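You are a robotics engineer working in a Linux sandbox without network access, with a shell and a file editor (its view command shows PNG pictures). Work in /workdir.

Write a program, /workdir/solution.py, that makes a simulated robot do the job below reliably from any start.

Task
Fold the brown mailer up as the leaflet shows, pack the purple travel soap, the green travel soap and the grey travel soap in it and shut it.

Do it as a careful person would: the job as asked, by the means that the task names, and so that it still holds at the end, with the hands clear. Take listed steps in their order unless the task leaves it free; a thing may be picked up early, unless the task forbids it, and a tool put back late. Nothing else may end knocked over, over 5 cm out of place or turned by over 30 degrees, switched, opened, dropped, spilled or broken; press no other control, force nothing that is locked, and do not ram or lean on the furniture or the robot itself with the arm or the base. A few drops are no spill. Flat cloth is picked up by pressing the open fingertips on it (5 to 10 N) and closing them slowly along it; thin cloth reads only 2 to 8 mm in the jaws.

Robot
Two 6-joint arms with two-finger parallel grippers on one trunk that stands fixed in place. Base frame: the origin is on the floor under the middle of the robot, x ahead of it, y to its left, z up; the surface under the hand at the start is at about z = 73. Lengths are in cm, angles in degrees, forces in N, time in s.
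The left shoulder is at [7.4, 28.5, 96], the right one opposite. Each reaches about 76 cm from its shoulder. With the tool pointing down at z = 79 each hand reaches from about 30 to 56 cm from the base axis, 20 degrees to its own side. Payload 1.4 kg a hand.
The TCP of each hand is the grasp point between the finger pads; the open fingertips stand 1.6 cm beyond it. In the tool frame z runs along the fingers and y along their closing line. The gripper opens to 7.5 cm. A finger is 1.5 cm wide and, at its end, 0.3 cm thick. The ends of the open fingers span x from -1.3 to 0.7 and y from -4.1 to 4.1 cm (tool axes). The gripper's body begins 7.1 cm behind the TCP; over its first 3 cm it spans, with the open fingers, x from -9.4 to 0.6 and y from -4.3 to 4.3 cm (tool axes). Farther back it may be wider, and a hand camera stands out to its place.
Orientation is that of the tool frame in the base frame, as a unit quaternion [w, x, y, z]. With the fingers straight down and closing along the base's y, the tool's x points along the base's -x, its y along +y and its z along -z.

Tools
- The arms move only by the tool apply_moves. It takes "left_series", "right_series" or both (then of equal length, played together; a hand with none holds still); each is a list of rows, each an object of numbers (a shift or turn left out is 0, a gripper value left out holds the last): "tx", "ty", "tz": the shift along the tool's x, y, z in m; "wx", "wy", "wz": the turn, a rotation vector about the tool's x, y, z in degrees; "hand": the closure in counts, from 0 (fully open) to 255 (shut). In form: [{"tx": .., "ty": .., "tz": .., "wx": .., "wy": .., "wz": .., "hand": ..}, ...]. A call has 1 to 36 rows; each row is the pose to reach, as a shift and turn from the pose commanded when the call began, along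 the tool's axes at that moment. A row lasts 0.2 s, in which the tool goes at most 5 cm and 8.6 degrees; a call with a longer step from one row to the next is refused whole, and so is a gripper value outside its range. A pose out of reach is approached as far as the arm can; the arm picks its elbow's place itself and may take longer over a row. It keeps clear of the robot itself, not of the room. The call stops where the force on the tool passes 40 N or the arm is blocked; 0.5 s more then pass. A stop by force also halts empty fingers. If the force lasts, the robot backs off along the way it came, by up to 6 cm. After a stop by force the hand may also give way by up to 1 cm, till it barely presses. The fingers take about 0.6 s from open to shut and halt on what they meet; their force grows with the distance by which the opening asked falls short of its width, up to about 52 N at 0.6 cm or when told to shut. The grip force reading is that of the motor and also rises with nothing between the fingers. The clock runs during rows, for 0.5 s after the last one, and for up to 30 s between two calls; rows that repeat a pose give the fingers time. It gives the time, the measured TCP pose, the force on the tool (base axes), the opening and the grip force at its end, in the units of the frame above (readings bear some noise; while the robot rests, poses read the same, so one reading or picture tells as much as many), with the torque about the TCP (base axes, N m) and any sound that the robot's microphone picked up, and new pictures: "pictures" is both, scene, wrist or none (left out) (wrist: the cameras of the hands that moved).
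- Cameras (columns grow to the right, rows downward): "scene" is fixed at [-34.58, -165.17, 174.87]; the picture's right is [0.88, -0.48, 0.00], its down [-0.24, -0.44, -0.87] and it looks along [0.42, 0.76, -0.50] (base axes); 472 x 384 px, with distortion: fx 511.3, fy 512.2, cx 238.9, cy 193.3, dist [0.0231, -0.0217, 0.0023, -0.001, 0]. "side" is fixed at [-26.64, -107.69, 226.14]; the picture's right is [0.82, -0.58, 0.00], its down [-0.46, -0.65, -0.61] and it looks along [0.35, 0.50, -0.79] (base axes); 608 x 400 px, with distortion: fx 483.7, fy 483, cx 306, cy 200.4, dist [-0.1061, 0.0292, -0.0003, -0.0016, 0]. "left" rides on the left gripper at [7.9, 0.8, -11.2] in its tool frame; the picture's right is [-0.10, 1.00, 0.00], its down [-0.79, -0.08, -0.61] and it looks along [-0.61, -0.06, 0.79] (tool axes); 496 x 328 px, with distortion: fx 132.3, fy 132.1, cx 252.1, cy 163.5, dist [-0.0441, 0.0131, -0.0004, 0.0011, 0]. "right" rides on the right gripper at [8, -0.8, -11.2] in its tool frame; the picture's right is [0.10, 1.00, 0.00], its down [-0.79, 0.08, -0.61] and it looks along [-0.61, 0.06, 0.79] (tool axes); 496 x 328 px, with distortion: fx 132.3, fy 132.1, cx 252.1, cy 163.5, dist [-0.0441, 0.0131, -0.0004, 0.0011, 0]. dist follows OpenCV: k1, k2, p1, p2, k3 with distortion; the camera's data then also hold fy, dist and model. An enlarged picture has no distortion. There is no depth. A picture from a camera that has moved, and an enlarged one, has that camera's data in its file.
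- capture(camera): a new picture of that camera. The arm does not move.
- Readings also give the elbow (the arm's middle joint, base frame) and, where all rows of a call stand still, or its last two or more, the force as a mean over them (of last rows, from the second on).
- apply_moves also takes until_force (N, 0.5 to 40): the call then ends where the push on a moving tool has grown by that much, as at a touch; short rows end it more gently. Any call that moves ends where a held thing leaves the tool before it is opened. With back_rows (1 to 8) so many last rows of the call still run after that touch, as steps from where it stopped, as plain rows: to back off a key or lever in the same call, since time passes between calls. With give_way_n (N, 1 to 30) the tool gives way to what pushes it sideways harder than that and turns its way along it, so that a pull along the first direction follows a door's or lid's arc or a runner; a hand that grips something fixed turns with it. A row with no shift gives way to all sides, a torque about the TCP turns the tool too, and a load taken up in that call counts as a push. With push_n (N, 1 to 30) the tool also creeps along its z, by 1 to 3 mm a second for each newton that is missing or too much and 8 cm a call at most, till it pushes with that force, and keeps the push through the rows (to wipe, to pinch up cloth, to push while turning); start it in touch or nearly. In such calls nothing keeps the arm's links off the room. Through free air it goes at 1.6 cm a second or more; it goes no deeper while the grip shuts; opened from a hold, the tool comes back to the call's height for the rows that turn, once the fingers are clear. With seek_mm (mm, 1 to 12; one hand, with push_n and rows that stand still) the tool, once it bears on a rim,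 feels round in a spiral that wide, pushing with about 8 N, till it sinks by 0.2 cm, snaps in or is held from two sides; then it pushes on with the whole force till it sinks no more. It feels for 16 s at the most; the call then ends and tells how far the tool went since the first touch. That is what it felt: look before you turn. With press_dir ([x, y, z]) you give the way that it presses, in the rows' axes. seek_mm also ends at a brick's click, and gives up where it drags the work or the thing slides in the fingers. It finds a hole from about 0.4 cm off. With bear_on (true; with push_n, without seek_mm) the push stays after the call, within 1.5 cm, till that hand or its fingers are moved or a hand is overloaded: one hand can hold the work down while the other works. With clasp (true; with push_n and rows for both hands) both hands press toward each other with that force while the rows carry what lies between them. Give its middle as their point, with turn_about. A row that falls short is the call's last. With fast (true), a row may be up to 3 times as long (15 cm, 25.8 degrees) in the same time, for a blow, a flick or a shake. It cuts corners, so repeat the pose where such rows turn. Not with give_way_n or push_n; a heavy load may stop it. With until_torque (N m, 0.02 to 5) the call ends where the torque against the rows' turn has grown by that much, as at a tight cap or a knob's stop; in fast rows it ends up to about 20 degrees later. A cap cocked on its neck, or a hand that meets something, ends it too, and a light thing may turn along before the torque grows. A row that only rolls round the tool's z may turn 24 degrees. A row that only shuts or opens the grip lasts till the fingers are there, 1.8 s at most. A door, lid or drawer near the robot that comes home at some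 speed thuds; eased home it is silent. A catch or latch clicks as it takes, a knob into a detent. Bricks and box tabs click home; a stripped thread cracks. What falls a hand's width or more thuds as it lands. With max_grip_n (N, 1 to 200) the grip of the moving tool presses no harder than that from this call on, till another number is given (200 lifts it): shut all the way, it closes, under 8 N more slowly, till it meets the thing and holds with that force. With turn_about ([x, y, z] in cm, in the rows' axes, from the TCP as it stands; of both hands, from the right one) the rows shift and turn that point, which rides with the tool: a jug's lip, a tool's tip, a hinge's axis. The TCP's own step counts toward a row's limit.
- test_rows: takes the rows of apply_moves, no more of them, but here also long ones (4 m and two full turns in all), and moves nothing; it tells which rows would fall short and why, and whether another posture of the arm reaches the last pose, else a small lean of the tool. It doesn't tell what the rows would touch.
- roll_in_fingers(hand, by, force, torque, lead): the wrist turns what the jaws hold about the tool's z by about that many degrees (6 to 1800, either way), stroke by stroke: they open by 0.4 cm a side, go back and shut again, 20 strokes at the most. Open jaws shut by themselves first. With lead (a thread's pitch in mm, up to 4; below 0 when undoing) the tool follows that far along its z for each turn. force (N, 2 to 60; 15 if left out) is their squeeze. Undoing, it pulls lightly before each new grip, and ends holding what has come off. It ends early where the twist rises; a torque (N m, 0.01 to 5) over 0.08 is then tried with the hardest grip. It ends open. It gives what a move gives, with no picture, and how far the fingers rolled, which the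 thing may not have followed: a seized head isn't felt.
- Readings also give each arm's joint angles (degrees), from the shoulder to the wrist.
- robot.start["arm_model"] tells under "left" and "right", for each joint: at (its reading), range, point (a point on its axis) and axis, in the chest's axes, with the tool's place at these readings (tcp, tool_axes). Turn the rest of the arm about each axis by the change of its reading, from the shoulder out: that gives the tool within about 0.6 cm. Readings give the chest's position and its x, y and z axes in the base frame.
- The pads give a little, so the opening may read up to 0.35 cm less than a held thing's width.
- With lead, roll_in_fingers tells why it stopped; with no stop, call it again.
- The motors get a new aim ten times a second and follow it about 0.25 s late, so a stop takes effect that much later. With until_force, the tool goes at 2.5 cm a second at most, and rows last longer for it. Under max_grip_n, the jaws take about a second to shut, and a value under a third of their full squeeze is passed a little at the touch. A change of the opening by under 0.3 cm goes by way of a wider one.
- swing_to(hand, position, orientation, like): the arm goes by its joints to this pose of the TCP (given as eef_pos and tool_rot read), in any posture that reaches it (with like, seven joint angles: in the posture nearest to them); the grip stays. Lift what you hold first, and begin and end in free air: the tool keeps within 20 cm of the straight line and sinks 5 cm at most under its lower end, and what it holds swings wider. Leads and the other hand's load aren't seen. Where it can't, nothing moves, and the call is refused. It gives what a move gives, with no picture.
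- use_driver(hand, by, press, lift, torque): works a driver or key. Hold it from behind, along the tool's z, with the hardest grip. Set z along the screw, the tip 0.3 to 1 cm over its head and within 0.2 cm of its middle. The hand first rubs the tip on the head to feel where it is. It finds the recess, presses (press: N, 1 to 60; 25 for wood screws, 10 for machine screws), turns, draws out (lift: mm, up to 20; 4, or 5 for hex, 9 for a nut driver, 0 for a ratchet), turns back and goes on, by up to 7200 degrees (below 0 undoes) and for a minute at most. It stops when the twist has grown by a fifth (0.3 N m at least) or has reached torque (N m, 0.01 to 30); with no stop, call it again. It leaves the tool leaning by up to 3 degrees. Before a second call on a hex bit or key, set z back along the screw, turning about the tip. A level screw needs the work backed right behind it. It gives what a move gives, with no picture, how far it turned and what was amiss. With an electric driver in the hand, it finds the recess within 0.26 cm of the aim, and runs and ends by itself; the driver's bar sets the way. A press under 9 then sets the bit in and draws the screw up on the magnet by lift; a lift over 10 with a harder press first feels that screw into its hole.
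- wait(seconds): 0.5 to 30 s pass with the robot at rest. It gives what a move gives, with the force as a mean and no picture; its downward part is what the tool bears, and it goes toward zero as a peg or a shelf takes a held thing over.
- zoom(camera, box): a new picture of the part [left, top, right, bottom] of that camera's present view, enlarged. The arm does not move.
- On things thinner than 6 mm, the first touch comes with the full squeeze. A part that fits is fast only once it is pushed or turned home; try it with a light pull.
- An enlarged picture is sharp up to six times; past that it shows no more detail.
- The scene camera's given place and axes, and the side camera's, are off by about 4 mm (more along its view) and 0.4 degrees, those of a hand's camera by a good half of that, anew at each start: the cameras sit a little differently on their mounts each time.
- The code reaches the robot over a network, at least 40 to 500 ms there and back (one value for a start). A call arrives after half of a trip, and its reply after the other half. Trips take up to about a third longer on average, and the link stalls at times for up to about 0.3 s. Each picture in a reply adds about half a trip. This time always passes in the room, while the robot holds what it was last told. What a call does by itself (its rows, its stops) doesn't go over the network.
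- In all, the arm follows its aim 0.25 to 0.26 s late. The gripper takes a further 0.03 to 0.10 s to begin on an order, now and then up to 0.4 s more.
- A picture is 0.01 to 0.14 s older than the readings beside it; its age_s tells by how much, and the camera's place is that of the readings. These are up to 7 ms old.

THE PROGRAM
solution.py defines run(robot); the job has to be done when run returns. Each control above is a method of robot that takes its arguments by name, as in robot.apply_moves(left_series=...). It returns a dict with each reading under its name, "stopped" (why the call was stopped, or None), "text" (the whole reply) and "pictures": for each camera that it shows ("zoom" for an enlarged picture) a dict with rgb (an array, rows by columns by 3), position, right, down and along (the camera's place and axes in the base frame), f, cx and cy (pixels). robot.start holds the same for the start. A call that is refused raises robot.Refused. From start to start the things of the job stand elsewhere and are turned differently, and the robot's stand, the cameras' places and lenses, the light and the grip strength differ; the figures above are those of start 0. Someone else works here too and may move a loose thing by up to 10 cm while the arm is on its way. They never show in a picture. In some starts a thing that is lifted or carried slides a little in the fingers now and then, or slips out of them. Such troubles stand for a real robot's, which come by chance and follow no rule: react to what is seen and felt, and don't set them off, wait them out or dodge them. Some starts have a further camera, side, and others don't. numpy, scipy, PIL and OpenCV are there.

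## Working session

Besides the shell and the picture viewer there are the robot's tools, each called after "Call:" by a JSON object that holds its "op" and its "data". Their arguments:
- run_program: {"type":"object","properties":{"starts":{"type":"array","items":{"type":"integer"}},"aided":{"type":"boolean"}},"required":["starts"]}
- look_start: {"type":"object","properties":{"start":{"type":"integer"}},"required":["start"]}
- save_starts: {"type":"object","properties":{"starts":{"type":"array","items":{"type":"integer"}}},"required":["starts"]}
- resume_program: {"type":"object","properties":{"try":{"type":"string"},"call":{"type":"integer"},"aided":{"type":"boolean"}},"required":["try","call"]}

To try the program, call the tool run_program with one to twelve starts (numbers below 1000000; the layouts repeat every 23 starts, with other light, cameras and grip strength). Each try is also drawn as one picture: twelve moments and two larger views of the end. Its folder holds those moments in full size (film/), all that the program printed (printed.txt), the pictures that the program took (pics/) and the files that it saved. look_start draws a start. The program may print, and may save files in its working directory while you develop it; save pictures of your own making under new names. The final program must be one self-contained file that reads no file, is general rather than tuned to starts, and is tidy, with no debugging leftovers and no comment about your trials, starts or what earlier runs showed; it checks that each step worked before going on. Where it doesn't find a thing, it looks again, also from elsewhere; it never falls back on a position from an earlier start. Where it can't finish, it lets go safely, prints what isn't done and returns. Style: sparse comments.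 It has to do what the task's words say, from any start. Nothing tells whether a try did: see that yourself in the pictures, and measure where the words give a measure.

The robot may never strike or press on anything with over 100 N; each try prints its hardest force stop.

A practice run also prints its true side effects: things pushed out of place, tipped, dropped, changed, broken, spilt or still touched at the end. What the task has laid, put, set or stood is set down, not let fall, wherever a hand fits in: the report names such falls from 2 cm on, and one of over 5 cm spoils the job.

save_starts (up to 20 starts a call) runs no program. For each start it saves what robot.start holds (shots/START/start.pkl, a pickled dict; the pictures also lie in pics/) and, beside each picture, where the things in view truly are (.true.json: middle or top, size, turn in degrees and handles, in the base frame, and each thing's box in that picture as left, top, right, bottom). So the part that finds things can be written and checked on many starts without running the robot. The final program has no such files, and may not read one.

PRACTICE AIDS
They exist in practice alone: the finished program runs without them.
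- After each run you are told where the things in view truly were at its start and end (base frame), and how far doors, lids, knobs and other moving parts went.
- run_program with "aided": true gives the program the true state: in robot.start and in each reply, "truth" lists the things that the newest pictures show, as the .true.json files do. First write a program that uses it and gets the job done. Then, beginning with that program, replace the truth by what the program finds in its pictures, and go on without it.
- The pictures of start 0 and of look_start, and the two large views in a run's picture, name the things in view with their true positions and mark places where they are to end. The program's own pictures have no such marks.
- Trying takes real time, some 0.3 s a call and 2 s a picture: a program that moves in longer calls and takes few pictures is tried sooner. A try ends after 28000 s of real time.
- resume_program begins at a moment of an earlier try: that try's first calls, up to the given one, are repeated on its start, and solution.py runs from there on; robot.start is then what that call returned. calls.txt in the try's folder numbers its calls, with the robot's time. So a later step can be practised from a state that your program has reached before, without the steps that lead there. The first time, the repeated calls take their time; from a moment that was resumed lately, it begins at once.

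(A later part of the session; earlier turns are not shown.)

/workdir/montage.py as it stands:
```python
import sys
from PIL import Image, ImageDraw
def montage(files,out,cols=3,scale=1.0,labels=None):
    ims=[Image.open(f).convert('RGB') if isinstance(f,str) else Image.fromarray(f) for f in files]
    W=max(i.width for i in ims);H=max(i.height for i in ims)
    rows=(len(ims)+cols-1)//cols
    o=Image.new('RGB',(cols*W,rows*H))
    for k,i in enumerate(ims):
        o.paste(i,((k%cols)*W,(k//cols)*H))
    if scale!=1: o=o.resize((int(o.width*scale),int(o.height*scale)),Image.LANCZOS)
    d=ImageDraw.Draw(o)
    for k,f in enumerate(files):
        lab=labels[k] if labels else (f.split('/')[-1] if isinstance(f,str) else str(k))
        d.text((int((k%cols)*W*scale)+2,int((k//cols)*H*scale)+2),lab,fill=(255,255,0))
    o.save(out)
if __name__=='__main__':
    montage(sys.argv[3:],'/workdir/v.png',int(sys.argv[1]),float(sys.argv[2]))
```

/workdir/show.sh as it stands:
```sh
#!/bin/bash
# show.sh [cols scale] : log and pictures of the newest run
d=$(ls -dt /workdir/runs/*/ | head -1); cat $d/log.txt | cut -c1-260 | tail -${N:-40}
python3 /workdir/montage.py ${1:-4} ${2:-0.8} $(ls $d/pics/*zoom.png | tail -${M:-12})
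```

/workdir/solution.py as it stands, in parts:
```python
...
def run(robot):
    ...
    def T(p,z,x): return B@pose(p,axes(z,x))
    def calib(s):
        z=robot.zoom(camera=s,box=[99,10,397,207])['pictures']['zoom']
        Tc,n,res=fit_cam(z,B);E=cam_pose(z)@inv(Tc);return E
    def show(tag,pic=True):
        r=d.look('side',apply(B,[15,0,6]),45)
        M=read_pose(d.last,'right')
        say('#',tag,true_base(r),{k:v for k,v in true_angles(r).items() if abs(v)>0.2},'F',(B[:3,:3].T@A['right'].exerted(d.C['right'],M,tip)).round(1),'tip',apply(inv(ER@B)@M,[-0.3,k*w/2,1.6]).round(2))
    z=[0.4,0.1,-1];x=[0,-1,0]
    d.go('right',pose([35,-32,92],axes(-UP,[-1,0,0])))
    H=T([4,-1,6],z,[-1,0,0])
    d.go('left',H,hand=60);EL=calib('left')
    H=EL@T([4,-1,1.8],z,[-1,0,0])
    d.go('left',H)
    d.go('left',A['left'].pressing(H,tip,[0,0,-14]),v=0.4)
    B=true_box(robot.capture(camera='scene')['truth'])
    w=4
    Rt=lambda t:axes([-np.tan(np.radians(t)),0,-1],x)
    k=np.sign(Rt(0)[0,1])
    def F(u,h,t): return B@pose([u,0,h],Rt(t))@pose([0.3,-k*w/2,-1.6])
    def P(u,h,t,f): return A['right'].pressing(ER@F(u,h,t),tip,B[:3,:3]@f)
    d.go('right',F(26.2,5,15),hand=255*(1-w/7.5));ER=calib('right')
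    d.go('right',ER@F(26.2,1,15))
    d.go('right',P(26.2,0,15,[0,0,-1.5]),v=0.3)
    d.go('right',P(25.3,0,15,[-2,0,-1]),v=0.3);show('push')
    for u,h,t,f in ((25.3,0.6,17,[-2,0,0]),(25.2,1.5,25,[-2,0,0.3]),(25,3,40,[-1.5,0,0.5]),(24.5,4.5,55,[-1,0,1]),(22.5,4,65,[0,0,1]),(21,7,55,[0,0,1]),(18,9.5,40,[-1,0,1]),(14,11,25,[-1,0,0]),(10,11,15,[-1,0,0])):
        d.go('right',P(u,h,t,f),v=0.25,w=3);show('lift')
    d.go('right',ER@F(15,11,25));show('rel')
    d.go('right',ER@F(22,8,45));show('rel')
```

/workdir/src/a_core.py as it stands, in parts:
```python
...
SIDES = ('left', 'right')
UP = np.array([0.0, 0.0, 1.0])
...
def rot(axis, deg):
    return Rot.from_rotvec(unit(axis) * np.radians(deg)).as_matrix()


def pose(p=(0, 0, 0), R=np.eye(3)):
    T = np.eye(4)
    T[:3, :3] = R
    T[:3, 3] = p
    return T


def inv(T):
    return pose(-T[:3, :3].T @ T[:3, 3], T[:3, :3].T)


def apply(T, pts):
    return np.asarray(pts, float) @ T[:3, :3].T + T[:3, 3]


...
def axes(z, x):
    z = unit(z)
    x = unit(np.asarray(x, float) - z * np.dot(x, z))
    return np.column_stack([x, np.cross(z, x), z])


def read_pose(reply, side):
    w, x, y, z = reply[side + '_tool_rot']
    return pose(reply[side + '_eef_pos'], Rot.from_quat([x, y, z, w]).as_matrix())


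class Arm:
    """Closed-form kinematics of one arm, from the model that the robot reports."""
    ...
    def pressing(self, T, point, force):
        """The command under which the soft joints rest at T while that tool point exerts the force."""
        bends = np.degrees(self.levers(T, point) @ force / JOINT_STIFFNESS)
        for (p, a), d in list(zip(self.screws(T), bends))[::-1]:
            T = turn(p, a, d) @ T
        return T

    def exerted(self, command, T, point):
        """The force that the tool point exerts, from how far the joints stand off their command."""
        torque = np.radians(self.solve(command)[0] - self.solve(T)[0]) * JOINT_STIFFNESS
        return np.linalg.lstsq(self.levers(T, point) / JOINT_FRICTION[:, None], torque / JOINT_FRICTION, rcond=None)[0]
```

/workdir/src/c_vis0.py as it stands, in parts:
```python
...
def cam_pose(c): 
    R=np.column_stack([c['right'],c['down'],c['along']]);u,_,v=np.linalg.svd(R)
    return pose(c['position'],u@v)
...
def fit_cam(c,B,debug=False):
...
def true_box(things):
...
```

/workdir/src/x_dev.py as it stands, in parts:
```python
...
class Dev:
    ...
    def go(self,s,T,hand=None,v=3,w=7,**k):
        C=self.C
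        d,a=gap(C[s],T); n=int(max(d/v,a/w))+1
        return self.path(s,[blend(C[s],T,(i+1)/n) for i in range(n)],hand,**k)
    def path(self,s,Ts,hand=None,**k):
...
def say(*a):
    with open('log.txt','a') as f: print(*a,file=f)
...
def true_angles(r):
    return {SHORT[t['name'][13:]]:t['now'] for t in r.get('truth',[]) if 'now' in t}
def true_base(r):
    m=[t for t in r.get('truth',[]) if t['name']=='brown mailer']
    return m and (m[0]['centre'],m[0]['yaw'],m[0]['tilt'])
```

```bash
cd /workdir; N=38 M=12 ./show.sh 4 0.6
```

```text
right [ 35. -32.  92.] err [ 0.16 -0.1   0.22] [-0.7 -0.1  0.1] [-1.2, 0.0, -0.3] 7.49 None 2.2 []
left [46.23 -6.94 79.  ] err [-0.01  0.06  0.27] [ 0.  -0.2  0.4] [1.7, -1.8, -0.3] 5.71 None 5.5 []
left [45.82 -7.17 75.09] err [0.13 0.01 0.56] [ 0.2 -0.3  0.2] [-0.3, 0.1, 2.0] 5.71 None 6.8 []
left [41.43 -2.85 68.93] err [ 4.37 -4.05  6.3 ] [-9.4 -8.9 -0.1] [1.3, 0.3, 14.7] 5.66 None 11.8 []
right [ 48.78 -27.48  80.06] err [ 0.04 -0.19  0.09] [-0.3 -0.2 -0.5] [-3.1, 0.1, 0.6] 4.01 None 14.0 []
right [ 48.91 -27.25  76.15] err [-0.02 -0.25  0.14] [-0.3 -0.1  0.1] [-3.2, -0.5, 0.7] 4.01 None 15.5 []
right [ 48.8  -27.36  74.71] err [ 0.09 -0.05  0.46] [ 0.  -0.1 -0.1] [-1.7, 0.1, 1.7] 4.01 None 17.1 []
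right [ 48.56 -25.37  75.01] err [ 0.26 -1.04  0.17] [-1.5 -0.5 -0.3] [-1.1, -1.9, 1.2] 4.01 None 19.5 []
# push ([46.9, -2.9, 73.1], -85.0, 0) {} F [-2.  -0.  -1.4] tip [25.35  0.    0.01]
right [ 48.64 -25.38  75.98] err [ 0.12 -1.09 -0.44] [-2.4 -0.5 -0.1] [-0.2, -2.6, 0.2] 4.03 None 21.1 []
# lift ([46.9, -2.9, 73.1], -85.0, 0) {'outerR': 0.9} F [-2.  -0.1  1.2] tip [25.35 -0.07  0.34]
right [ 48.68 -25.6   77.22] err [ 0.16 -1.05 -0.14] [-2.8 -0.9  0.2] [0.3, -1.9, 0.5] 4.03 None 23.1 []
# lift ([46.9, -2.9, 73.1], -85.0, 0) {'innerR': 2.1, 'topR': 2.4, 'outerR': 3.6} F [-2.2 -0.1  0.9] tip [25.23 -0.04  1.71]
right [ 48.85 -26.34  79.03] err [ 0.14 -0.02  0.16] [-0.6 -0.3 -0.2] [2.2, -0.8, -0.9] 4.01 None 25.5 []
# lift ([46.9, -2.9, 73.1], -85.0, 0) {'innerR': 0.9, 'topR': 0.8} F [-0.1 -0.2  0.3] tip [24.23  0.04  3.58]
right [ 49.02 -26.74  80.78] err [0.1  0.17 0.01] [-2.3 -1.1  0.2] [2.4, 0.1, -0.8] 4.01 None 27.8 ['right hand out of reach, approached as far as the arm can: row 8 (row 8: joint 4 at its end (1 is at the shoulder); short by 0.3 cm and 2.0 degrees)']
# lift ([46.9, -2.9, 73.1], -85.0, 0) {'innerR': 0.9, 'topR': 0.8} F [0. 0. 0.] tip [23.86  0.13  5.15]
right [ 48.95 -25.58  80.12] err [-0.4  -0.5   0.21] [-8.4 -0.6 -0.1] [0.7, -0.1, 0.2] 4.01 None 29.2 ['right hand out of reach, approached as far as the arm can: row 3 (row 3: joint 4 at its end (1 is at the shoulder); short by 0.2 cm and 4.0 degrees)']
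# lift ([46.9, -2.9, 73.1], -85.0, 0) {'innerR': 0.9, 'topR': 0.8} F [0. 0. 0.] tip [23.19 -0.41  4.67]
right [ 48.86 -23.63  83.16] err [ 0.   -0.28 -0.36] [ 0.9  0.3 -0.3] [-2.6, 0.4, 0.6] 4.01 None 33.2 []
# lift ([46.9, -2.9, 73.1], -85.0, 0) {'innerR': 0.9, 'topR': 0.8} F [-1.   0.3 -1.3] tip [21.05 -0.02  7.13]
right [ 48.54 -19.57  85.73] err [-0.03 -0.22 -0.28] [ 0.7  0.3 -0.2] [-3.0, 1.1, 0.5] 4.01 None 38.0 []
# lift ([46.9, -2.9, 73.1], -85.0, 0) {'topR': 0.8, 'innerR': 0.9} F [-0.5 -0.2 -0.9] tip [17.54 -0.13  9.77]
right [ 48.23 -15.05  86.61] err [ 0.19 -0.21 -0.15] [ 1.1  0.2 -0.2] [3.0, -0.1, -0.1] 4.01 None 42.7 []
# lift ([46.9, -2.9, 73.1], -85.0, 0) {'topR': 0.8, 'innerR': 0.9} F [-0.3 -0.2 -1.6] tip [13.65  0.13 10.94]
right [ 47.89 -10.63  86.39] err [ 0.44 -4.24 -0.  ] [ 9.1  1.  -0.7] [1.5, 0.0, -0.7] 4.01 None 44.3 ['right hand out of reach, approached as far as the arm can: row 4 (row 4: the arm would meet the other arm; short by 0.3 cm and 1.0 degrees)']
# lift ([46.9, -2.9, 73.1], -85.0, 0) {'topR': 0.8, 'innerR': 0.9} F [0. 0. 0.] tip [13.34  0.07 10.9 ]
right [ 48.38 -16.53  86.47] err [-0.18  0.62  0.09] [-0.1  0.5  0.4] [1.9, -0.1, -0.3] 4.01 None 45.3 []
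# rel ([46.8, -2.9, 73.1], -85.0, 0) {'topR': 0.8, 'innerR': 0.9} F [1.  0.8 1.1] tip [14.37 -0.15 11.08]
right [ 48.92 -24.34  83.66] err [-0.01  0.49  0.32] [-1.  -0.2  0.1] [-1.7, 0.4, 0.7] 4.01 None 46.6 []
# rel ([46.8, -2.9, 73.1], -85.0, 0) {'innerR': 0.9, 'topR': 0.8} F [ 1.4 -0.2  1.9] tip [21.55  0.02  8.33]
```

View /workdir/v.png

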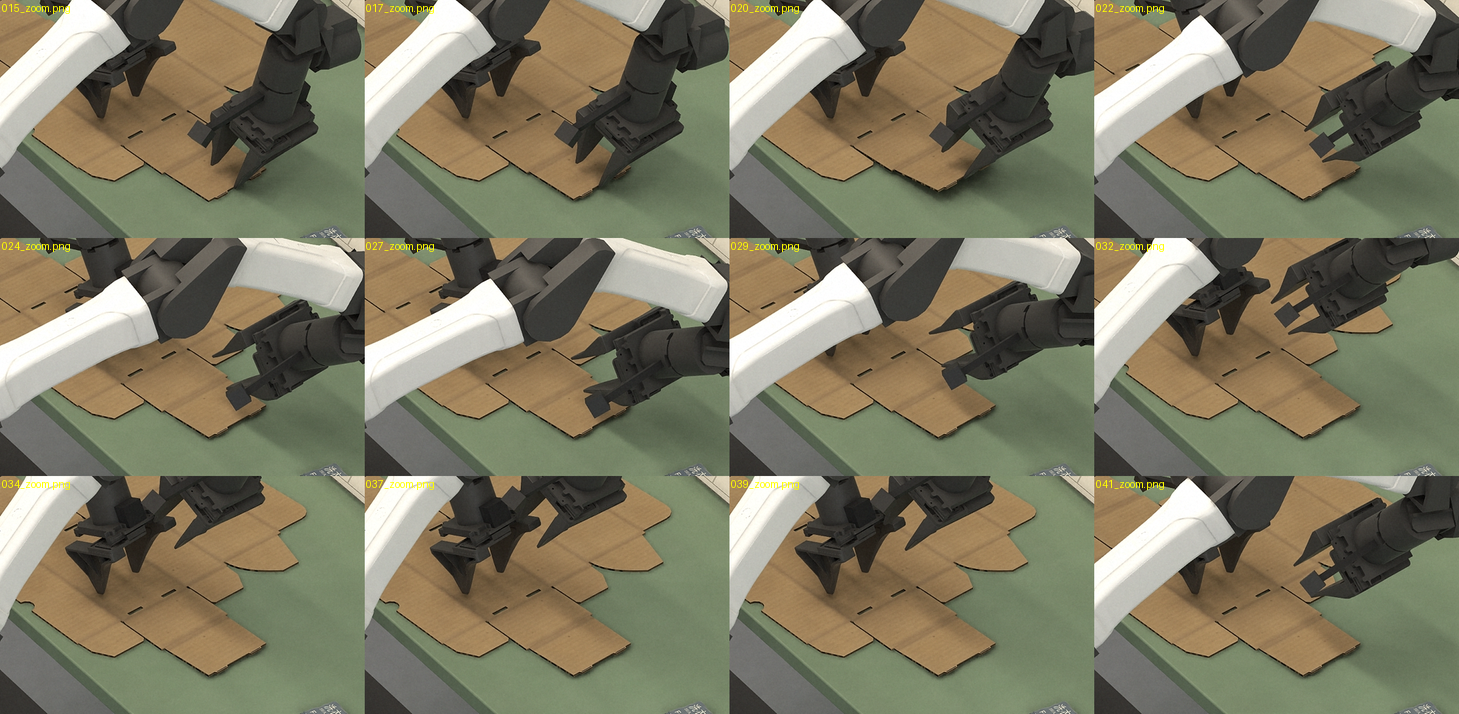

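```bash
cd /workdir; python3 - <<'E'
s=open('solution.py').read()
i=s.index("    d.go('right',F(26.2,5,15)")
s=s[:i].replace("Rt=lambda t:axes([-np.tan(np.radians(t)),0,-1],x)","Rt=lambda t:rot([0,0,1],-15)@axes([-np.tan(np.radians(t)),0,-1],x)").replace("z=[0.4,0.1,-1]","z=[0.4,0.1,-1]").replace("T([4,-1,","T([0,-1,")+'''
    d.go('right',F(26.2,5,15),hand=255*(1-w/7.5));ER=calib('right')
    for t in (15,25,35,45):
        d.go('right',ER@F(26.4,1,t))
        d.go('right',P(26.2,0,t,[0,0,-1.5]),v=0.3)
        d.go('right',P(25.3,0,t,[-2,0,-0.5]),v=0.5);show('push')
        d.path('right',[P(25.45-h*h/30,h,t,[-2,0,0]) for h in (0.8,2,3.5,5)]);show('lift')
        d.go('right',ER@F(27,4.5,t));show('rel')
'''
open('solution.py','w').write(s)
E
```

```text
(no output)
```

Call:
{"op": "run_program", "data": {"starts": [14], "aided": true}}

```text
start 14: the program ran to its end; ended at 44 s after 40 calls; force stops 0; side effects: parcel is still touched; picture: runs/019_start14/film.png
truly, at the start (base frame, cm): brown mailer middle [46.9, -2.9, 73.1], turned -85.0 degrees; travel soap middle [42.4, 25.9, 73.9], turned 11.0 degrees; brown mailer inside top [47.3, -2.8, 73.3], turned -85.0 degrees; travel soap middle [54.5, 37.3, 73.9], turned 102.0 degrees; travel soap middle [49.8, -45.8, 73.9], turned -98.0 degrees; brown mailer left front ear middle [36.9, 8.7, 73.1], turned to -0.0 degrees (shut 90.0, open 0.0); brown mailer left wall top middle [45.2, 15.0, 73.1], turned to 0.0 degrees (shut 90.0, open 0.0); brown mailer left inner wall middle [44.9, 19.0, 73.1], turned to 0.0 degrees (shut 90.0, open 0.0); brown mailer left outer wall middle [45.6, 11.1, 73.1], turned to -0.0 degrees (shut 90.0, open 0.0); brown mailer front wall middle [37.9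, -3.7, 73.1], turned to -0.0 degrees (shut 90.0, open 0.0); brown mailer right front ear middle [39.1, -16.0, 73.1], turned to -0.0 degrees (shut 90.0, open 0.0); brown mailer left back ear middle [54.6, 10.3, 73.1], turned to 0.0 degrees (shut 90.0, open 0.0); brown mailer right outer wall middle [48.1, -16.8, 73.1], turned to -0.0 degrees (shut 90.0, open 0.0); brown mailer right wall top middle [48.5, -20.8, 73.1], turned to 0.0 degrees (shut 90.0, open 0.0); brown mailer right inner wall middle [48.8, -24.7, 73.1], turned to 0.0 degrees (shut 90.0, open 0.0); brown mailer back wall middle [55.9, -2.0, 73.1], turned to -0.0 degrees (shut 90.0, open 0.0)
truly, at the end (base frame, cm): brown mailer middle [46.8, -2.9, 73.1], turned -85.0 degrees; travel soap middle [42.4, 25.9, 73.9], turned 11.0 degrees; brown mailer inside top [47.2, -2.8, 73.3], turned -85.0 degrees; travel soap middle [54.5, 37.3, 73.9], turned 102.0 degrees; travel soap middle [49.8, -45.8, 73.9], turned -98.0 degrees; brown mailer front wall middle [37.9, -3.7, 73.1], turned to 0.0 degrees (shut 90.0, open 0.0); brown mailer right inner wall middle [48.8, -24.7, 73.2], turned to -0.2 degrees (shut 90.0, open 0.0); brown mailer back wall middle [55.9, -2.0, 73.1], turned to -0.0 degrees (shut 90.0, open 0.0); brown mailer right wall top middle [48.5, -20.8, 73.2], turned to -0.2 degrees (shut 90.0, open 0.0); brown mailer left outer wall middle [45.6, 11.1, 73.2], turned to 0.0 degrees (shut 90.0, open 0.0); brown mailer right outer wall middle [48.1, -16.8, 73.2], turned to 0.3 degrees (shut 90.0, open 0.0); brown mailer left front ear middle [36.9, 8.7, 73.2], turned to 0.0 degrees (shut 90.0, open 0.0); brown mailer right front ear middle [39.1, -16.0, 73.2], turned to 0.0 degrees (shut 90.0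, open 0.0); brown mailer left back ear middle [54.6, 10.3, 73.2], turned to 0.0 degrees (shut 90.0, open 0.0); brown mailer right back ear middle [56.8, -14.4, 73.1], turned to 0.0 degrees (shut 90.0, open 0.0); brown mailer left wall top middle [45.2, 15.0, 73.2], turned to -0.0 degrees (shut 90.0, open 0.0)
truly, parts that move: brown mailer left front ear turns from 90 (shut) to 0 (open) degrees: -0 at the start, -0 to -0 on the way, 0 at the end; brown mailer left wall top turns from 90 (shut) to 0 (open) degrees: 0 at the start, 0 to 0 on the way, -0 at the end; brown mailer left inner wall turns from 90 (shut) to 0 (open) degrees: 0 at the start, 0 to 0 on the way, 0 at the end; brown mailer left outer wall turns from 90 (shut) to 0 (open) degrees: -0 at the start, -0 to -0 on the way, 0 at the end; brown mailer front wall turns from 90 (shut) to 0 (open) degrees: -0 at the start, -0 to -0 on the way, 0 at the end; brown mailer right front ear turns from 90 (shut) to 0 (open) degrees: -0 at the start, -0 to -0 on the way, 0 at the end; brown mailer left back ear turns from 90 (shut) to 0 (open) degrees: 0 at the start, 0 to 0 on the way, 0 at the end; brown mailer right outer wall turns from 90 (shut) to 0 (open) degrees: -0 at the start, -0 to 12.5 on the way, 0.3 at the end
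```

```bash
cd /workdir; N=38 M=12 ./show.sh 3 0.6 | grep '#\|reach'
```

```text
# push ([46.9, -2.9, 73.1], -85.0, 0) {} F [-2.3  0.4 -1.3] tip [25.44 -0.04  0.01]
# lift ([46.9, -2.9, 73.1], -85.0, 0) {'innerR': 0.5, 'topR': 0.3} F [-0.2  0.1  1.4] tip [23.69 -0.34  4.72]
# rel ([46.9, -2.9, 73.1], -85.0, 0) {'innerR': 0.5, 'topR': 0.3} F [ 0.4 -0.3  0.4] tip [26.72  0.12  4.59]
# push ([46.9, -2.9, 73.1], -85.0, 0) {'innerR': 0.3} F [-2.4  0.3 -1.3] tip [25.44 -0.08  0.11]
# lift ([46.9, -2.9, 73.1], -85.0, 0) {'innerR': 0.3} F [-0.1 -0.1  1.8] tip [23.87 -0.41  4.51]
# rel ([46.9, -2.9, 73.1], -85.0, 0) {'innerR': 0.3} F [ 0.4 -0.4 -0.2] tip [26.73  0.15  4.8 ]
# push ([46.9, -2.9, 73.1], -85.0, 0) {} F [-2.6  0.2 -1.2] tip [25.47  0.1   0.21]
# lift ([46.9, -2.9, 73.1], -85.0, 0) {'innerR': 1.0, 'topR': 0.9} F [-0.2 -0.   1.3] tip [23.92 -0.42  4.63]
# rel ([46.9, -2.9, 73.1], -85.0, 0) {'innerR': 1.0, 'topR': 0.9} F [ 0.4 -0.3  0. ] tip [26.8   0.15  4.73]
# push ([46.8, -2.9, 73.1], -85.0, 0) {'innerR': 1.0, 'topR': 0.9} F [-2.8 -0.1 -1.5] tip [25.48  0.07  0.27]
# lift ([46.8, -2.9, 73.1], -85.0, 0) {'innerR': 6.3, 'topR': 7.0, 'outerR': 12.5} F [-0.5  0.   1. ] tip [24.15 -0.32  4.5 ]
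# rel ([46.8, -2.9, 73.1], -85.0, 0) {'outerR': 0.3} F [ 0.5  0.1 -0.1] tip [26.75  0.2   4.82]
```

View /workdir/v.png

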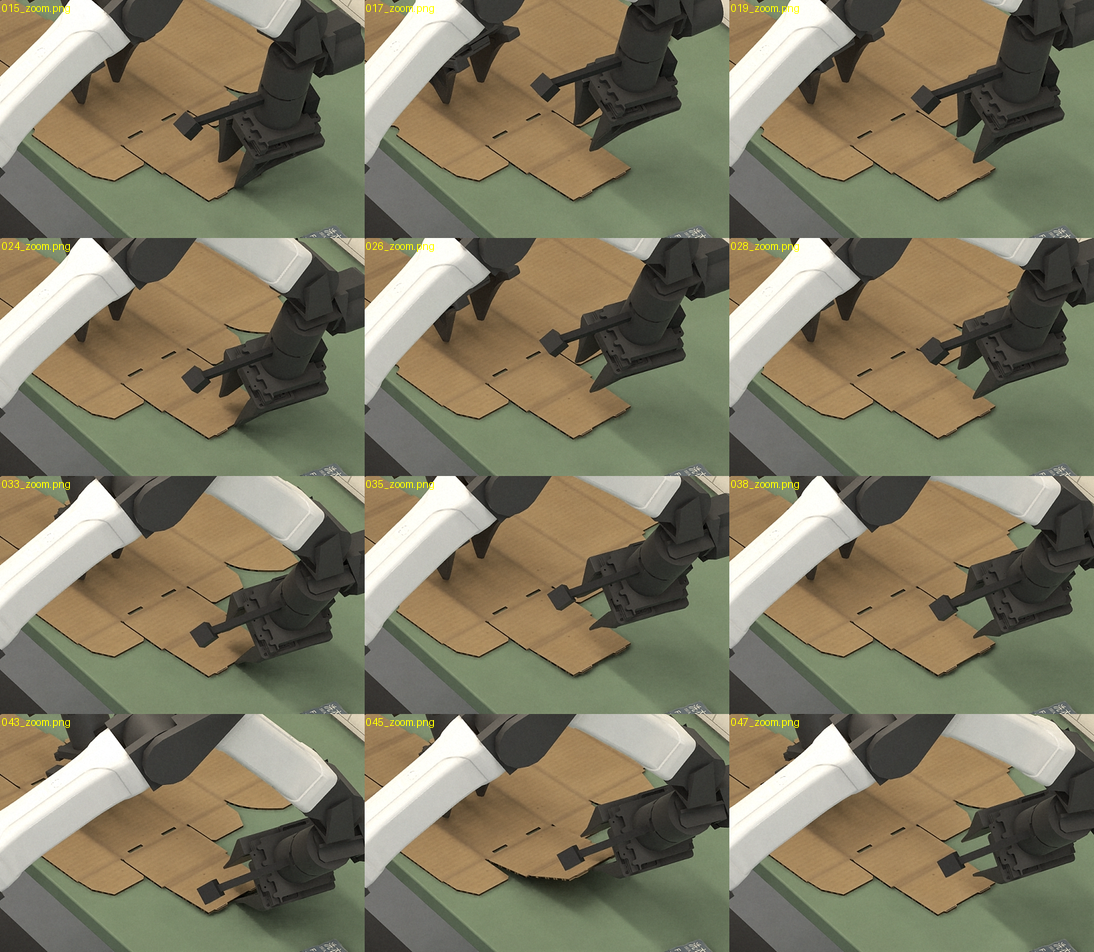

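```bash
cd /workdir; cat > solution.py <<'E'
import sys,os,pickle
sys.path.insert(0,'/workdir/src')
from c_vis0 import *
from x_dev import *
def run(robot):
    d=Dev(robot); B=true_box(robot.start['truth']);A={s:Arm(robot.start,s) for s in SIDES}
    s='right'
    def calib(s):
        z=robot.zoom(camera=s,box=[99,10,397,207])['pictures']['zoom']
        Tc,n,res=fit_cam(z,B);E=cam_pose(z)@inv(Tc);return E
    def show(tag,pic=True):
        r=robot.zoom(camera=s,box=[188,100,308,180])
        M=read_pose(d.last,s);w=d.last[s+'_gripper_width']
        say('#',tag,true_base(r),{k:v for k,v in true_angles(r).items() if abs(v)>0.2},'F',(B[:3,:3].T@A[s].exerted(d.C[s],M,tip)).round(1),'tips',apply(inv(E@B)@M,[[-0.3,j*w/2,1.6] for j in (-k,k)]).round(2).tolist(),d.last[s+'_grip_force'])
    d.go('left',pose([30,25,95],axes(-UP,[-1,0,0])))
    x=[0,-1,0]
    Rt=lambda t:rot([0,-1,0],t)@axes([0,0.35,-1],x)
    k=np.sign(Rt(0)[0,1]);tip=[-0.3,-k*2.7,1.6]
    def F(u,h,t,w): return B@pose([u,y0,h],Rt(t))@pose([0.3,k*w/2,-1.6])
    def P(u,h,t,w,f): return A[s].pressing(E@F(u,h,t,w),tip,B[:3,:3]@f)
    for y0,rate in ((-8.5,8),(8.5,4)):
        d.go(s,F(9.3,5,-3,6.3),hand=255*(1-6.3/7.5),max_grip_n=200);E=calib(s)
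        d.go(s,E@F(9.3,1,-3,6.3))
        d.go(s,P(9.3,0.3,-4,6.3,[0,0,-12]),v=0.5);show('down')
        d.path(s,[d.C[s]],hand=255,max_grip_n=4);show('shut')
        w=d.last[s+'_gripper_width']
        d.path(s,[P(9.3,0.3,t,w,[0,0,-12]) for t in np.arange(0,41,rate)]);show('roll')
        d.path(s,[d.C[s]],hand=0,max_grip_n=200);show('open')
        d.go(s,E@F(9.3,5,20,w));show('up')
E
```

```text
(no output)
```

Call:
{"op": "run_program", "data": {"starts": [14], "aided": true}}

```text
start 14: the program ran to its end; ended at 38 s after 27 calls; force stops 0; side effects: parcel right back ear is still touched; picture: runs/020_start14/film.png
truly, at the start (base frame, cm): brown mailer middle [46.9, -2.9, 73.1], turned -85.0 degrees; travel soap middle [42.4, 25.9, 73.9], turned 11.0 degrees; brown mailer inside top [47.3, -2.8, 73.3], turned -85.0 degrees; travel soap middle [54.5, 37.3, 73.9], turned 102.0 degrees; travel soap middle [49.8, -45.8, 73.9], turned -98.0 degrees; brown mailer left front ear middle [36.9, 8.7, 73.1], turned to -0.0 degrees (shut 90.0, open 0.0); brown mailer left wall top middle [45.2, 15.0, 73.1], turned to 0.0 degrees (shut 90.0, open 0.0); brown mailer left inner wall middle [44.9, 19.0, 73.1], turned to 0.0 degrees (shut 90.0, open 0.0); brown mailer left outer wall middle [45.6, 11.1, 73.1], turned to -0.0 degrees (shut 90.0, open 0.0); brown mailer front wall middle [37.9, -3.7, 73.1], turned to -0.0 degrees (shut 90.0, open 0.0); brown mailer right front ear middle [39.1, -16.0, 73.1], turned to -0.0 degrees (shut 90.0, open 0.0); brown mailer left back ear middle [54.6, 10.3, 73.1], turned to 0.0 degrees (shut 90.0, open 0.0); brown mailer right outer wall middle [48.1, -16.8, 73.1], turned to -0.0 degrees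 (shut 90.0, open 0.0); brown mailer right wall top middle [48.5, -20.8, 73.1], turned to 0.0 degrees (shut 90.0, open 0.0); brown mailer right inner wall middle [48.8, -24.7, 73.1], turned to 0.0 degrees (shut 90.0, open 0.0); brown mailer back wall middle [55.9, -2.0, 73.1], turned to -0.0 degrees (shut 90.0, open 0.0)
truly, at the end (base frame, cm): brown mailer middle [45.9, -1.6, 73.2], turned -86.0 degrees; travel soap middle [42.3, 26.4, 73.9], turned 5.0 degrees; brown mailer inside top [46.3, -1.6, 73.3], turned -86.0 degrees; travel soap middle [54.5, 37.3, 73.9], turned 102.0 degrees; travel soap middle [49.8, -45.8, 73.9], turned -98.0 degrees; brown mailer right back ear middle [55.7, -13.3, 73.2], turned to 1.8 degrees (shut 90.0, open 0.0); brown mailer right outer wall middle [46.9, -15.6, 73.2], turned to 0.0 degrees (shut 90.0, open 0.0); brown mailer right wall top middle [47.2, -19.5, 73.2], turned to -0.0 degrees (shut 90.0, open 0.0); brown mailer right lid wing middle [64.6, -12.2, 73.2], turned to 0.1 degrees (shut 90.0, open 0.0); brown mailer right inner wall middle [47.5, -23.4, 73.2], turned to -0.0 degrees (shut 90.0, open 0.0); brown mailer back wall middle [55.0, -0.9, 73.1], turned to 0.0 degrees (shut 90.0, open 0.0); brown mailer right front ear middle [37.9, -14.6, 73.5], turned to 8.3 degrees (shut 90.0, open 0.0); brown mailer lid middle [63.8, -0.3, 73.2], turned to 0.0 degrees (shut 90.0, open 0.0); brown mailer front wall middle [36.9, -2.2, 73.2], turned to 0.0 degrees (shut 90.0, open 0.0); brown mailer tuck flap middle [72.3, 0.3, 73.2], turned to -0.0 degrees (shut 90.0, open 0.0); brown mailer left back ear middle [53.9, 11.4, 73.2], turned to 0.0 degrees (shut 90.0, open 0.0)
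truly, parts that move: brown mailer left front ear turns from 90 (shut) to 0 (open) degrees: -0 at the start, -0 to -0 on the way, 0 at the end; brown mailer left wall top turns from 90 (shut) to 0 (open) degrees: 0 at the start, 0 to 0 on the way, -0 at the end; brown mailer left inner wall turns from 90 (shut) to 0 (open) degrees: 0 at the start, 0 to 0 on the way, -0 at the end; brown mailer left outer wall turns from 90 (shut) to 0 (open) degrees: -0 at the start, -0 to -0 on the way, 0 at the end; brown mailer front wall turns from 90 (shut) to 0 (open) degrees: -0 at the start, -0 to -0 on the way, 0 at the end; brown mailer right front ear turns from 90 (shut) to 0 (open) degrees: -0 at the start, -0 to 8.3 on the way, 8.3 at the end; brown mailer left back ear turns from 90 (shut) to 0 (open) degrees: 0 at the start, 0 to 0 on the way, 0 at the end; brown mailer right outer wall turns from 90 (shut) to 0 (open) degrees: -0 at the start, -0 to 0.1 on the way, 0 at the end
```

```bash
cd /workdir; N=38 M=12 ./show.sh 4 0.6
```

```text
left [30. 25. 95.] err [ 0.07 -0.08 -0.08] [-0.   0.1 -0.1] [0.8, 0.5, 1.1] 7.49 None 1.6 []
right [ 38.72 -16.17  79.24] err [0.21 0.03 0.22] [ 0.1 -0.2  0. ] [-0.4, 1.2, 0.8] 6.29 None 3.6 []
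right [ 38.78 -16.18  75.27] err [-0.12 -0.02  0.26] [-0.3 -0.3  0.4] [-0.4, -0.8, 1.2] 6.29 None 4.8 []
right [ 35.21 -18.34  72.2 ] err [2.79 1.59 2.36] [ 3.4 -5.5 -0.2] [-1.5, -0.2, 14.6] 6.29 None 7.7 []
# down ([46.9, -2.9, 73.2], -85.0, 0) {} F [ -1.3   1.  -13.9] tips [[9.84, -9.33, 0.2], [16.13, -9.35, -0.05]] 0.1
right [ 35.21 -18.34  72.2 ] err [2.79 1.73 2.38] [ 3.6 -5.4 -0. ] [-1.2, 0.0, 15.1] 5.18 None 13.4 []
# shut ([46.8, -3.1, 73.2], -84.0, 0) {} F [ -1.2   1.2 -13.9] tips [[10.25, -9.33, 0.21], [15.43, -9.33, -0.01]] 5.9
right [ 37.18 -13.23  72.73] err [ 0.67 -0.99  3.12] [-4.6 -1.1  2.2] [-0.8, -0.6, 11.7] 3.89 None 15.4 []
# roll ([46.8, -3.0, 73.2], -84.0, 0) {'ear_fR': 8.3} F [  0.3   0.9 -11.3] tips [[9.9, -9.4, 0.42], [12.89, -9.3, 2.91]] 0.0
right [ 37.18 -13.23  72.73] err [ 0.89 -2.04  4.34] [-9.1 -1.1  3.8] [-0.6, -1.0, 14.4] 7.39 None 16.6 []
# open ([46.8, -3.0, 73.2], -84.0, 0) {'ear_fR': 8.3} F [ -0.6   0.8 -15.4] tips [[9.88, -9.4, 0.39], [15.16, -9.04, 5.55]] 0.0
right [ 38.84 -14.94  80.25] err [0.15 0.29 0.13] [-0.6 -0.4  0.2] [0.9, 1.7, 0.4] 7.49 None 18.0 []
# up ([46.8, -2.8, 73.2], -85.0, 0) {'ear_fR': 8.3} F [-0.1  0.4 -2.1] tips [[7.96, -8.33, 4.71], [14.97, -8.32, 7.35]] 0.0
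right [ 55.65 -14.64  79.24] err [-0.1   0.01  0.43] [-0.3 -0.1 -0.1] [0.9, 1.2, 0.4] 6.29 None 20.1 []
right [ 55.95 -14.66  75.25] err [-0.35  0.    0.1 ] [-0.5  0.1  0.4] [-2.0, -0.8, 0.8] 6.29 None 21.3 []
right [ 51.55 -16.73  69.66] err [3.78 1.75 4.9 ] [ 3.2 -8.   0.1] [-1.9, -0.1, 13.6] 6.29 None 24.9 []
# down ([46.8, -2.8, 73.2], -85.0, 0) {'ear_fR': 8.3} F [ -0.9   0.8 -12.4] tips [[9.6, 7.83, 0.22], [15.89, 7.84, 0.01]] 0.0
right [ 51.55 -16.73  69.66] err [3.79 1.68 4.9 ] [ 3.7 -7.8 -0.1] [-1.5, -0.6, 13.5] 4.87 None 30.7 []
# shut ([46.9, -3.0, 73.2], -85.0, 0) {'ear_fR': 8.3} F [ -0.9   1.  -12.9] tips [[10.37, 7.84, 0.22], [15.24, 7.84, 0.01]] 4.1
right [ 53.3  -11.99  70.16] err [ 1.72 -0.59  4.46] [ 5.2 -4.8  0.9] [-0.2, -0.1, 9.2] 0.0 None 34.9 ["right hand out of reach, approached as far as the arm can: row 10 (row 10: the arm can't take that pose from this posture; short by 0.7 cm and 3.0 degrees)"
# roll ([46.9, -3.5, 73.2], -85.0, 0) {'ear_fR': 8.3} F [0. 0. 0.] tips [[11.1, 7.72, 0.34], [11.1, 7.72, 0.34]] 0.2
right [ 55.02 -12.58  74.62] err [ 0.1  -2.57  2.03] [-5.   0.5 -0.8] [1.2, -2.1, 13.2] 7.37 None 36.3 []
# open ([46.9, -3.5, 73.2], -85.0, 0) {'ear_fR': 8.3} F [-3.4  1.5 -3.8] tips [[10.78, 7.5, 0.29], [16.74, 7.6, 4.62]] 0.1
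right [ 55.97 -13.32  80.18] err [-1.44 -1.06 -3.99] [-0.5  5.7 -1.1] [-2.8, -1.6, 2.3] 7.44 None 37.7 []
# up ([45.9, -1.6, 73.2], -86.0, 0) {'ear_bR': 1.8, 'ear_fR': 8.3} F [-0.9  1.   9.5] tips [[9.12, 6.88, 0.47], [16.11, 6.99, 3.02]] 0.0
```

View /workdir/v.png

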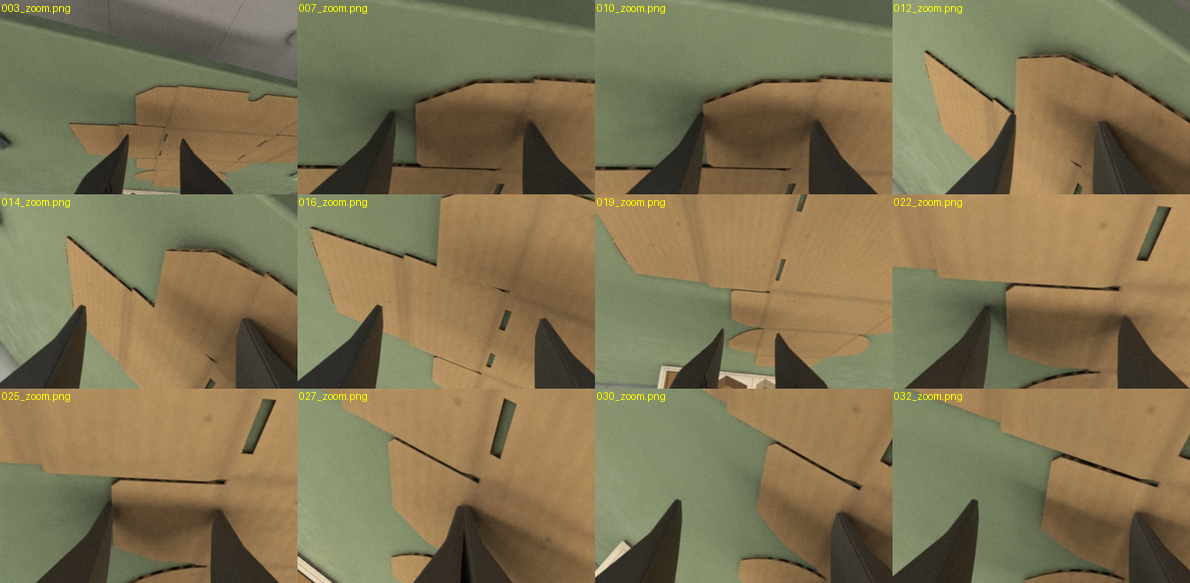

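```bash
cd /workdir; python3 - <<'E'
s=open('solution.py').read()
i=s.index("    for y0,rate in")
s=s[:i].replace("-0.3,","0.4,").replace("[0.3,k*w/2","[-0.4,k*w/2")+'''
    y0=-8.5
    d.go(s,F(8.3,5,-3,7.5),hand=0,max_grip_n=200);E=calib(s)
    for top in (24,32,40):
        d.go(s,E@F(8.1,1.5,-3,7.5),hand=0)
        d.go(s,P(8.1,0.3,-4,7.5,[0,0,-12]),v=0.5);show('down')
        d.path(s,[d.C[s]],hand=255,max_grip_n=8);show('shut')
        w=d.last[s+'_gripper_width']
        d.path(s,[P(8.1,0.3,t,w,[0,0,-12]) for t in np.arange(0,top+1,8)]);show('roll')
        d.path(s,[d.C[s]],hand=0,max_grip_n=200);show('open')
        d.go(s,E@F(8.1,5,10,7.5));show('up')
    for t,w in ((15,2),(25,2),(35,2),(45,1.6)):
        d.go(s,E@F(8.1,1.5,0,7.5),hand=0)
        d.go(s,P(8.1,0.3,0,7.5,[0,0,-12]),v=0.5)
        d.robot.apply_moves
        for a in (0.33,0.66,1):
            ww=7.5+(w-7.5)*a
            d.go(s,P(8.1,0.3,t*a,ww,[0,0,-12]),hand=255*(1-ww/7.5))
        show('fold')
        d.go(s,P(8.1,0.3,t,7.5,[0,0,-3]),hand=0);show('open')
        d.go(s,E@F(8.1,2,t,7.5))
    robot.wait(seconds=30);show('30')
'''
open('solution.py','w').write(s)
E
```

```text
(no output)
```

Call:
{"op": "run_program", "data": {"starts": [14], "aided": true}}

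```text
start 14: the program ran to its end; ended at 117 s after 74 calls; force stops 1, the hardest at 40 N; side effects: none; picture: runs/021_start14/film.png
truly, at the start (base frame, cm): brown mailer middle [46.9, -2.9, 73.1], turned -85.0 degrees; travel soap middle [42.4, 25.9, 73.9], turned 11.0 degrees; brown mailer inside top [47.3, -2.8, 73.3], turned -85.0 degrees; travel soap middle [54.5, 37.3, 73.9], turned 102.0 degrees; travel soap middle [49.8, -45.8, 73.9], turned -98.0 degrees; brown mailer left front ear middle [36.9, 8.7, 73.1], turned to -0.0 degrees (shut 90.0, open 0.0); brown mailer left wall top middle [45.2, 15.0, 73.1], turned to 0.0 degrees (shut 90.0, open 0.0); brown mailer left inner wall middle [44.9, 19.0, 73.1], turned to 0.0 degrees (shut 90.0, open 0.0); brown mailer left outer wall middle [45.6, 11.1, 73.1], turned to -0.0 degrees (shut 90.0, open 0.0); brown mailer front wall middle [37.9, -3.7, 73.1], turned to -0.0 degrees (shut 90.0, open 0.0); brown mailer right front ear middle [39.1, -16.0, 73.1], turned to -0.0 degrees (shut 90.0, open 0.0); brown mailer left back ear middle [54.6, 10.3, 73.1], turned to 0.0 degrees (shut 90.0, open 0.0); brown mailer right outer wall middle [48.1, -16.8, 73.1], turned to -0.0 degrees (shut 90.0, open 0.0); brown mailer right wall top middle [48.5, -20.8, 73.1], turned to 0.0 degrees (shut 90.0, open 0.0); brown mailer right inner wall middle [48.8, -24.7, 73.1], turned to 0.0 degrees (shut 90.0, open 0.0); brown mailer back wall middle [55.9, -2.0, 73.1], turned to -0.0 degrees (shut 90.0, open 0.0)
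truly, at the end (base frame, cm): brown mailer middle [47.8, -0.4, 73.2], turned -82.0 degrees; travel soap middle [42.4, 28.3, 73.9], turned 8.0 degrees; brown mailer inside top [48.2, -0.3, 73.3], turned -82.0 degrees; travel soap middle [54.5, 37.3, 73.9], turned 102.0 degrees; travel soap middle [49.8, -45.8, 73.9], turned -98.0 degrees; brown mailer right front ear middle [40.7, -13.9, 73.6], turned to 9.9 degrees (shut 90.0, open 0.0); brown mailer right outer wall middle [49.8, -14.2, 73.2], turned to 0.1 degrees (shut 90.0, open 0.0); brown mailer front wall middle [38.8, -1.7, 73.2], turned to -0.0 degrees (shut 90.0, open 0.0); brown mailer right wall top middle [50.4, -18.2, 73.2], turned to -0.1 degrees (shut 90.0, open 0.0); brown mailer right inner wall middle [50.9, -22.0, 73.2], turned to -0.0 degrees (shut 90.0, open 0.0); brown mailer right back ear middle [58.4, -11.3, 73.2], turned to 0.3 degrees (shut 90.0, open 0.0); brown mailer back wall middle [56.7, 0.9, 73.1], turned to 0.0 degrees (shut 90.0, open 0.0); brown mailer left front ear middle [37.2, 10.6, 73.2], turned to 0.0 degrees (shut 90.0, open 0.0); brown mailer left inner wall middle [44.6, 21.3, 73.2], turned to -0.0 degrees (shut 90.0, open 0.0); brown mailer left outer wall middle [45.8, 13.5, 73.2], turned to 0.0 degrees (shut 90.0, open 0.0); brown mailer left wall top middle [45.2, 17.4, 73.2], turned to -0.0 degrees (shut 90.0, open 0.0)
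truly, parts that move: brown mailer left front ear turns from 90 (shut) to 0 (open) degrees: -0 at the start, -0 to 0.1 on the way, 0 at the end; brown mailer left wall top turns from 90 (shut) to 0 (open) degrees: 0 at the start, -0.1 to 0 on the way, -0 at the end; brown mailer left inner wall turns from 90 (shut) to 0 (open) degrees: 0 at the start, -0.1 to 0 on the way, -0 at the end; brown mailer left outer wall turns from 90 (shut) to 0 (open) degrees: -0 at the start, -0.1 to -0 on the way, 0 at the end; brown mailer front wall turns from 90 (shut) to 0 (open) degrees: -0 at the start, -0 to -0 on the way, -0 at the end; brown mailer right front ear turns from 90 (shut) to 0 (open) degrees: -0 at the start, -0 to 61.2 on the way, 9.9 at the end; brown mailer left back ear turns from 90 (shut) to 0 (open) degrees: 0 at the start, 0 to 0 on the way, 0 at the end; brown mailer right outer wall turns from 90 (shut) to 0 (open) degrees: -0 at the start, -0 to 0.5 on the way, 0.1 at the end
```

```bash
cd /workdir; N=100 M=24 ./show.sh 6 0.5 | grep '#\|reach'
```

```text
# down ([46.9, -2.9, 73.2], -85.0, 0) {} F [ -1.3   1.1 -13.6] tips [[8.87, -9.88, -0.0], [16.36, -9.89, -0.25]] 0.0
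# shut ([46.8, -3.2, 73.2], -84.0, 0) {} F [ -1.1   1.2 -13.6] tips [[9.47, -9.85, 0.01], [15.44, -9.84, -0.22]] 5.8
# roll ([46.9, -3.0, 73.2], -84.0, 0) {'ear_fR': 10.0} F [ -0.5   0.8 -11. ] tips [[9.46, -9.96, 0.2], [14.11, -9.89, 2.39]] 0.0
# open ([46.9, -3.0, 73.2], -84.0, 0) {'ear_fR': 10.0} F [ -1.7   0.7 -14.1] tips [[9.45, -9.95, 0.16], [15.93, -9.75, 3.71]] 0.0
# up ([46.9, -2.9, 73.2], -85.0, 0) {'ear_fR': 10.0} F [-0.2  0.1  0. ] tips [[8.0, -8.63, 4.9], [15.36, -8.63, 6.27]] 0.0
# down ([46.9, -2.9, 73.2], -85.0, 0) {'ear_fR': 10.0} F [ -1.2   1.1 -13.2] tips [[8.74, -9.77, 0.01], [16.22, -9.79, -0.24]] 0.0
# shut ([46.8, -3.2, 73.2], -84.0, 0) {'ear_fR': 9.9} F [ -1.1   1.2 -13.7] tips [[9.39, -9.75, 0.03], [15.41, -9.75, -0.21]] 5.4
# roll ([46.9, -2.6, 73.2], -85.0, 0) {'ear_fR': 20.0} F [ -0.7   0.8 -10.1] tips [[9.54, -9.84, 0.3], [13.47, -9.76, 2.84]] 0.1
# open ([46.9, -2.6, 73.2], -85.0, 0) {'ear_fR': 14.3} F [ -2.    0.1 -12.5] tips [[9.54, -9.69, 0.21], [15.52, -9.47, 4.59]] 0.0
# up ([47.0, -2.4, 73.2], -86.0, 0) {'ear_fR': 14.9} F [-0.1 -0.1  0.1] tips [[8.15, -8.45, 4.97], [15.52, -8.43, 6.3]] 0.1
# down ([47.0, -2.4, 73.2], -86.0, 0) {'ear_fR': 14.9} F [ -1.4   1.1 -13.7] tips [[8.84, -9.8, 0.04], [16.32, -9.8, -0.21]] 0.0
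# shut ([46.9, -2.8, 73.2], -84.0, 0) {'ear_fR': 15.1} F [ -1.1   1.2 -13.7] tips [[9.89, -9.7, 0.0], [14.85, -9.69, -0.21]] 5.8
# roll ([46.8, -2.6, 73.2], -84.0, 0) {'ear_fR': 61.2} F [ -1.6   0.5 -10.2] tips [[9.65, -9.86, 0.43], [12.92, -9.79, 3.36]] 5.6
# open ([46.8, -2.6, 73.2], -84.0, 0) {'ear_fR': 28.3} F [ -2.3   0.7 -13. ] tips [[9.41, -9.88, 0.26], [14.66, -9.56, 5.45]] 0.0
# up ([46.9, -2.4, 73.2], -84.0, 0) {'ear_fR': 28.3} F [-0.3 -0.1  0.2] tips [[8.15, -8.4, 4.93], [15.51, -8.41, 6.28]] 0.2
# fold ([47.7, -1.3, 73.2], -84.0, 0) {'ear_fR': 58.8, 'wingR': 0.3} F [ -1.3   1.8 -20.5] tips [[9.38, -8.97, 1.81], [11.52, -8.95, 2.51]] 14.4
# open ([47.5, -1.1, 73.2], -84.0, 0) {'ear_fR': 22.4, 'outerR': 0.4, 'wingR': 0.3} F [0. 0. 0.] tips [[9.39, -9.16, 0.78], [13.43, -9.11, 2.25]] 0.1
# fold ([47.8, -0.1, 73.2], -83.0, 0) {'ear_fR': 55.1, 'outerR': 0.5, 'ear_bR': 0.3} F [  0.5   1.9 -19.4] tips [[8.46, -9.16, 1.76], [10.67, -9.14, 2.88]] 23.4
# open ([47.8, 0.4, 73.2], -84.0, 0) {'outerR': 0.3, 'ear_bR': 0.3, 'wingR': 0.4} F [ 0.9  0.9 -5.1] tips [[7.62, -8.98, 0.3], [14.38, -8.87, 3.46]] 0.0
# fold ([47.8, 0.0, 73.2], -83.0, 0) {'ear_bR': 0.3} F [  0.8   1.1 -12.2] tips [[8.07, -9.53, 0.21], [9.65, -9.47, 1.3]] 0.0
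# open ([47.8, 0.0, 73.2], -83.0, 0) {'ear_bR': 0.3, 'wingR': 0.3} F [ 0.4  1.1 -4.4] tips [[8.23, -9.24, 0.36], [14.28, -9.06, 4.7]] 0.0
# fold ([47.8, -0.4, 73.2], -82.0, 0) {'ear_fR': 6.0, 'ear_bR': 0.3} F [  0.6   0.6 -12.2] tips [[8.05, -9.05, 0.27], [9.16, -9.02, 1.37]] 0.1
# open ([47.8, -0.4, 73.2], -82.0, 0) {'ear_fR': 7.9, 'ear_bR': 0.3} F [ 0.8  0.5 -5.3] tips [[8.15, -8.88, 0.44], [13.29, -8.71, 5.84]] 0.0
# 30 ([47.8, -0.4, 73.2], -82.0, 0) {'ear_fR': 9.9, 'ear_bR': 0.3} F [-0.  -0.1  1.1] tips [[7.9, -8.64, 1.3], [13.21, -8.54, 6.59]] 0.0
```

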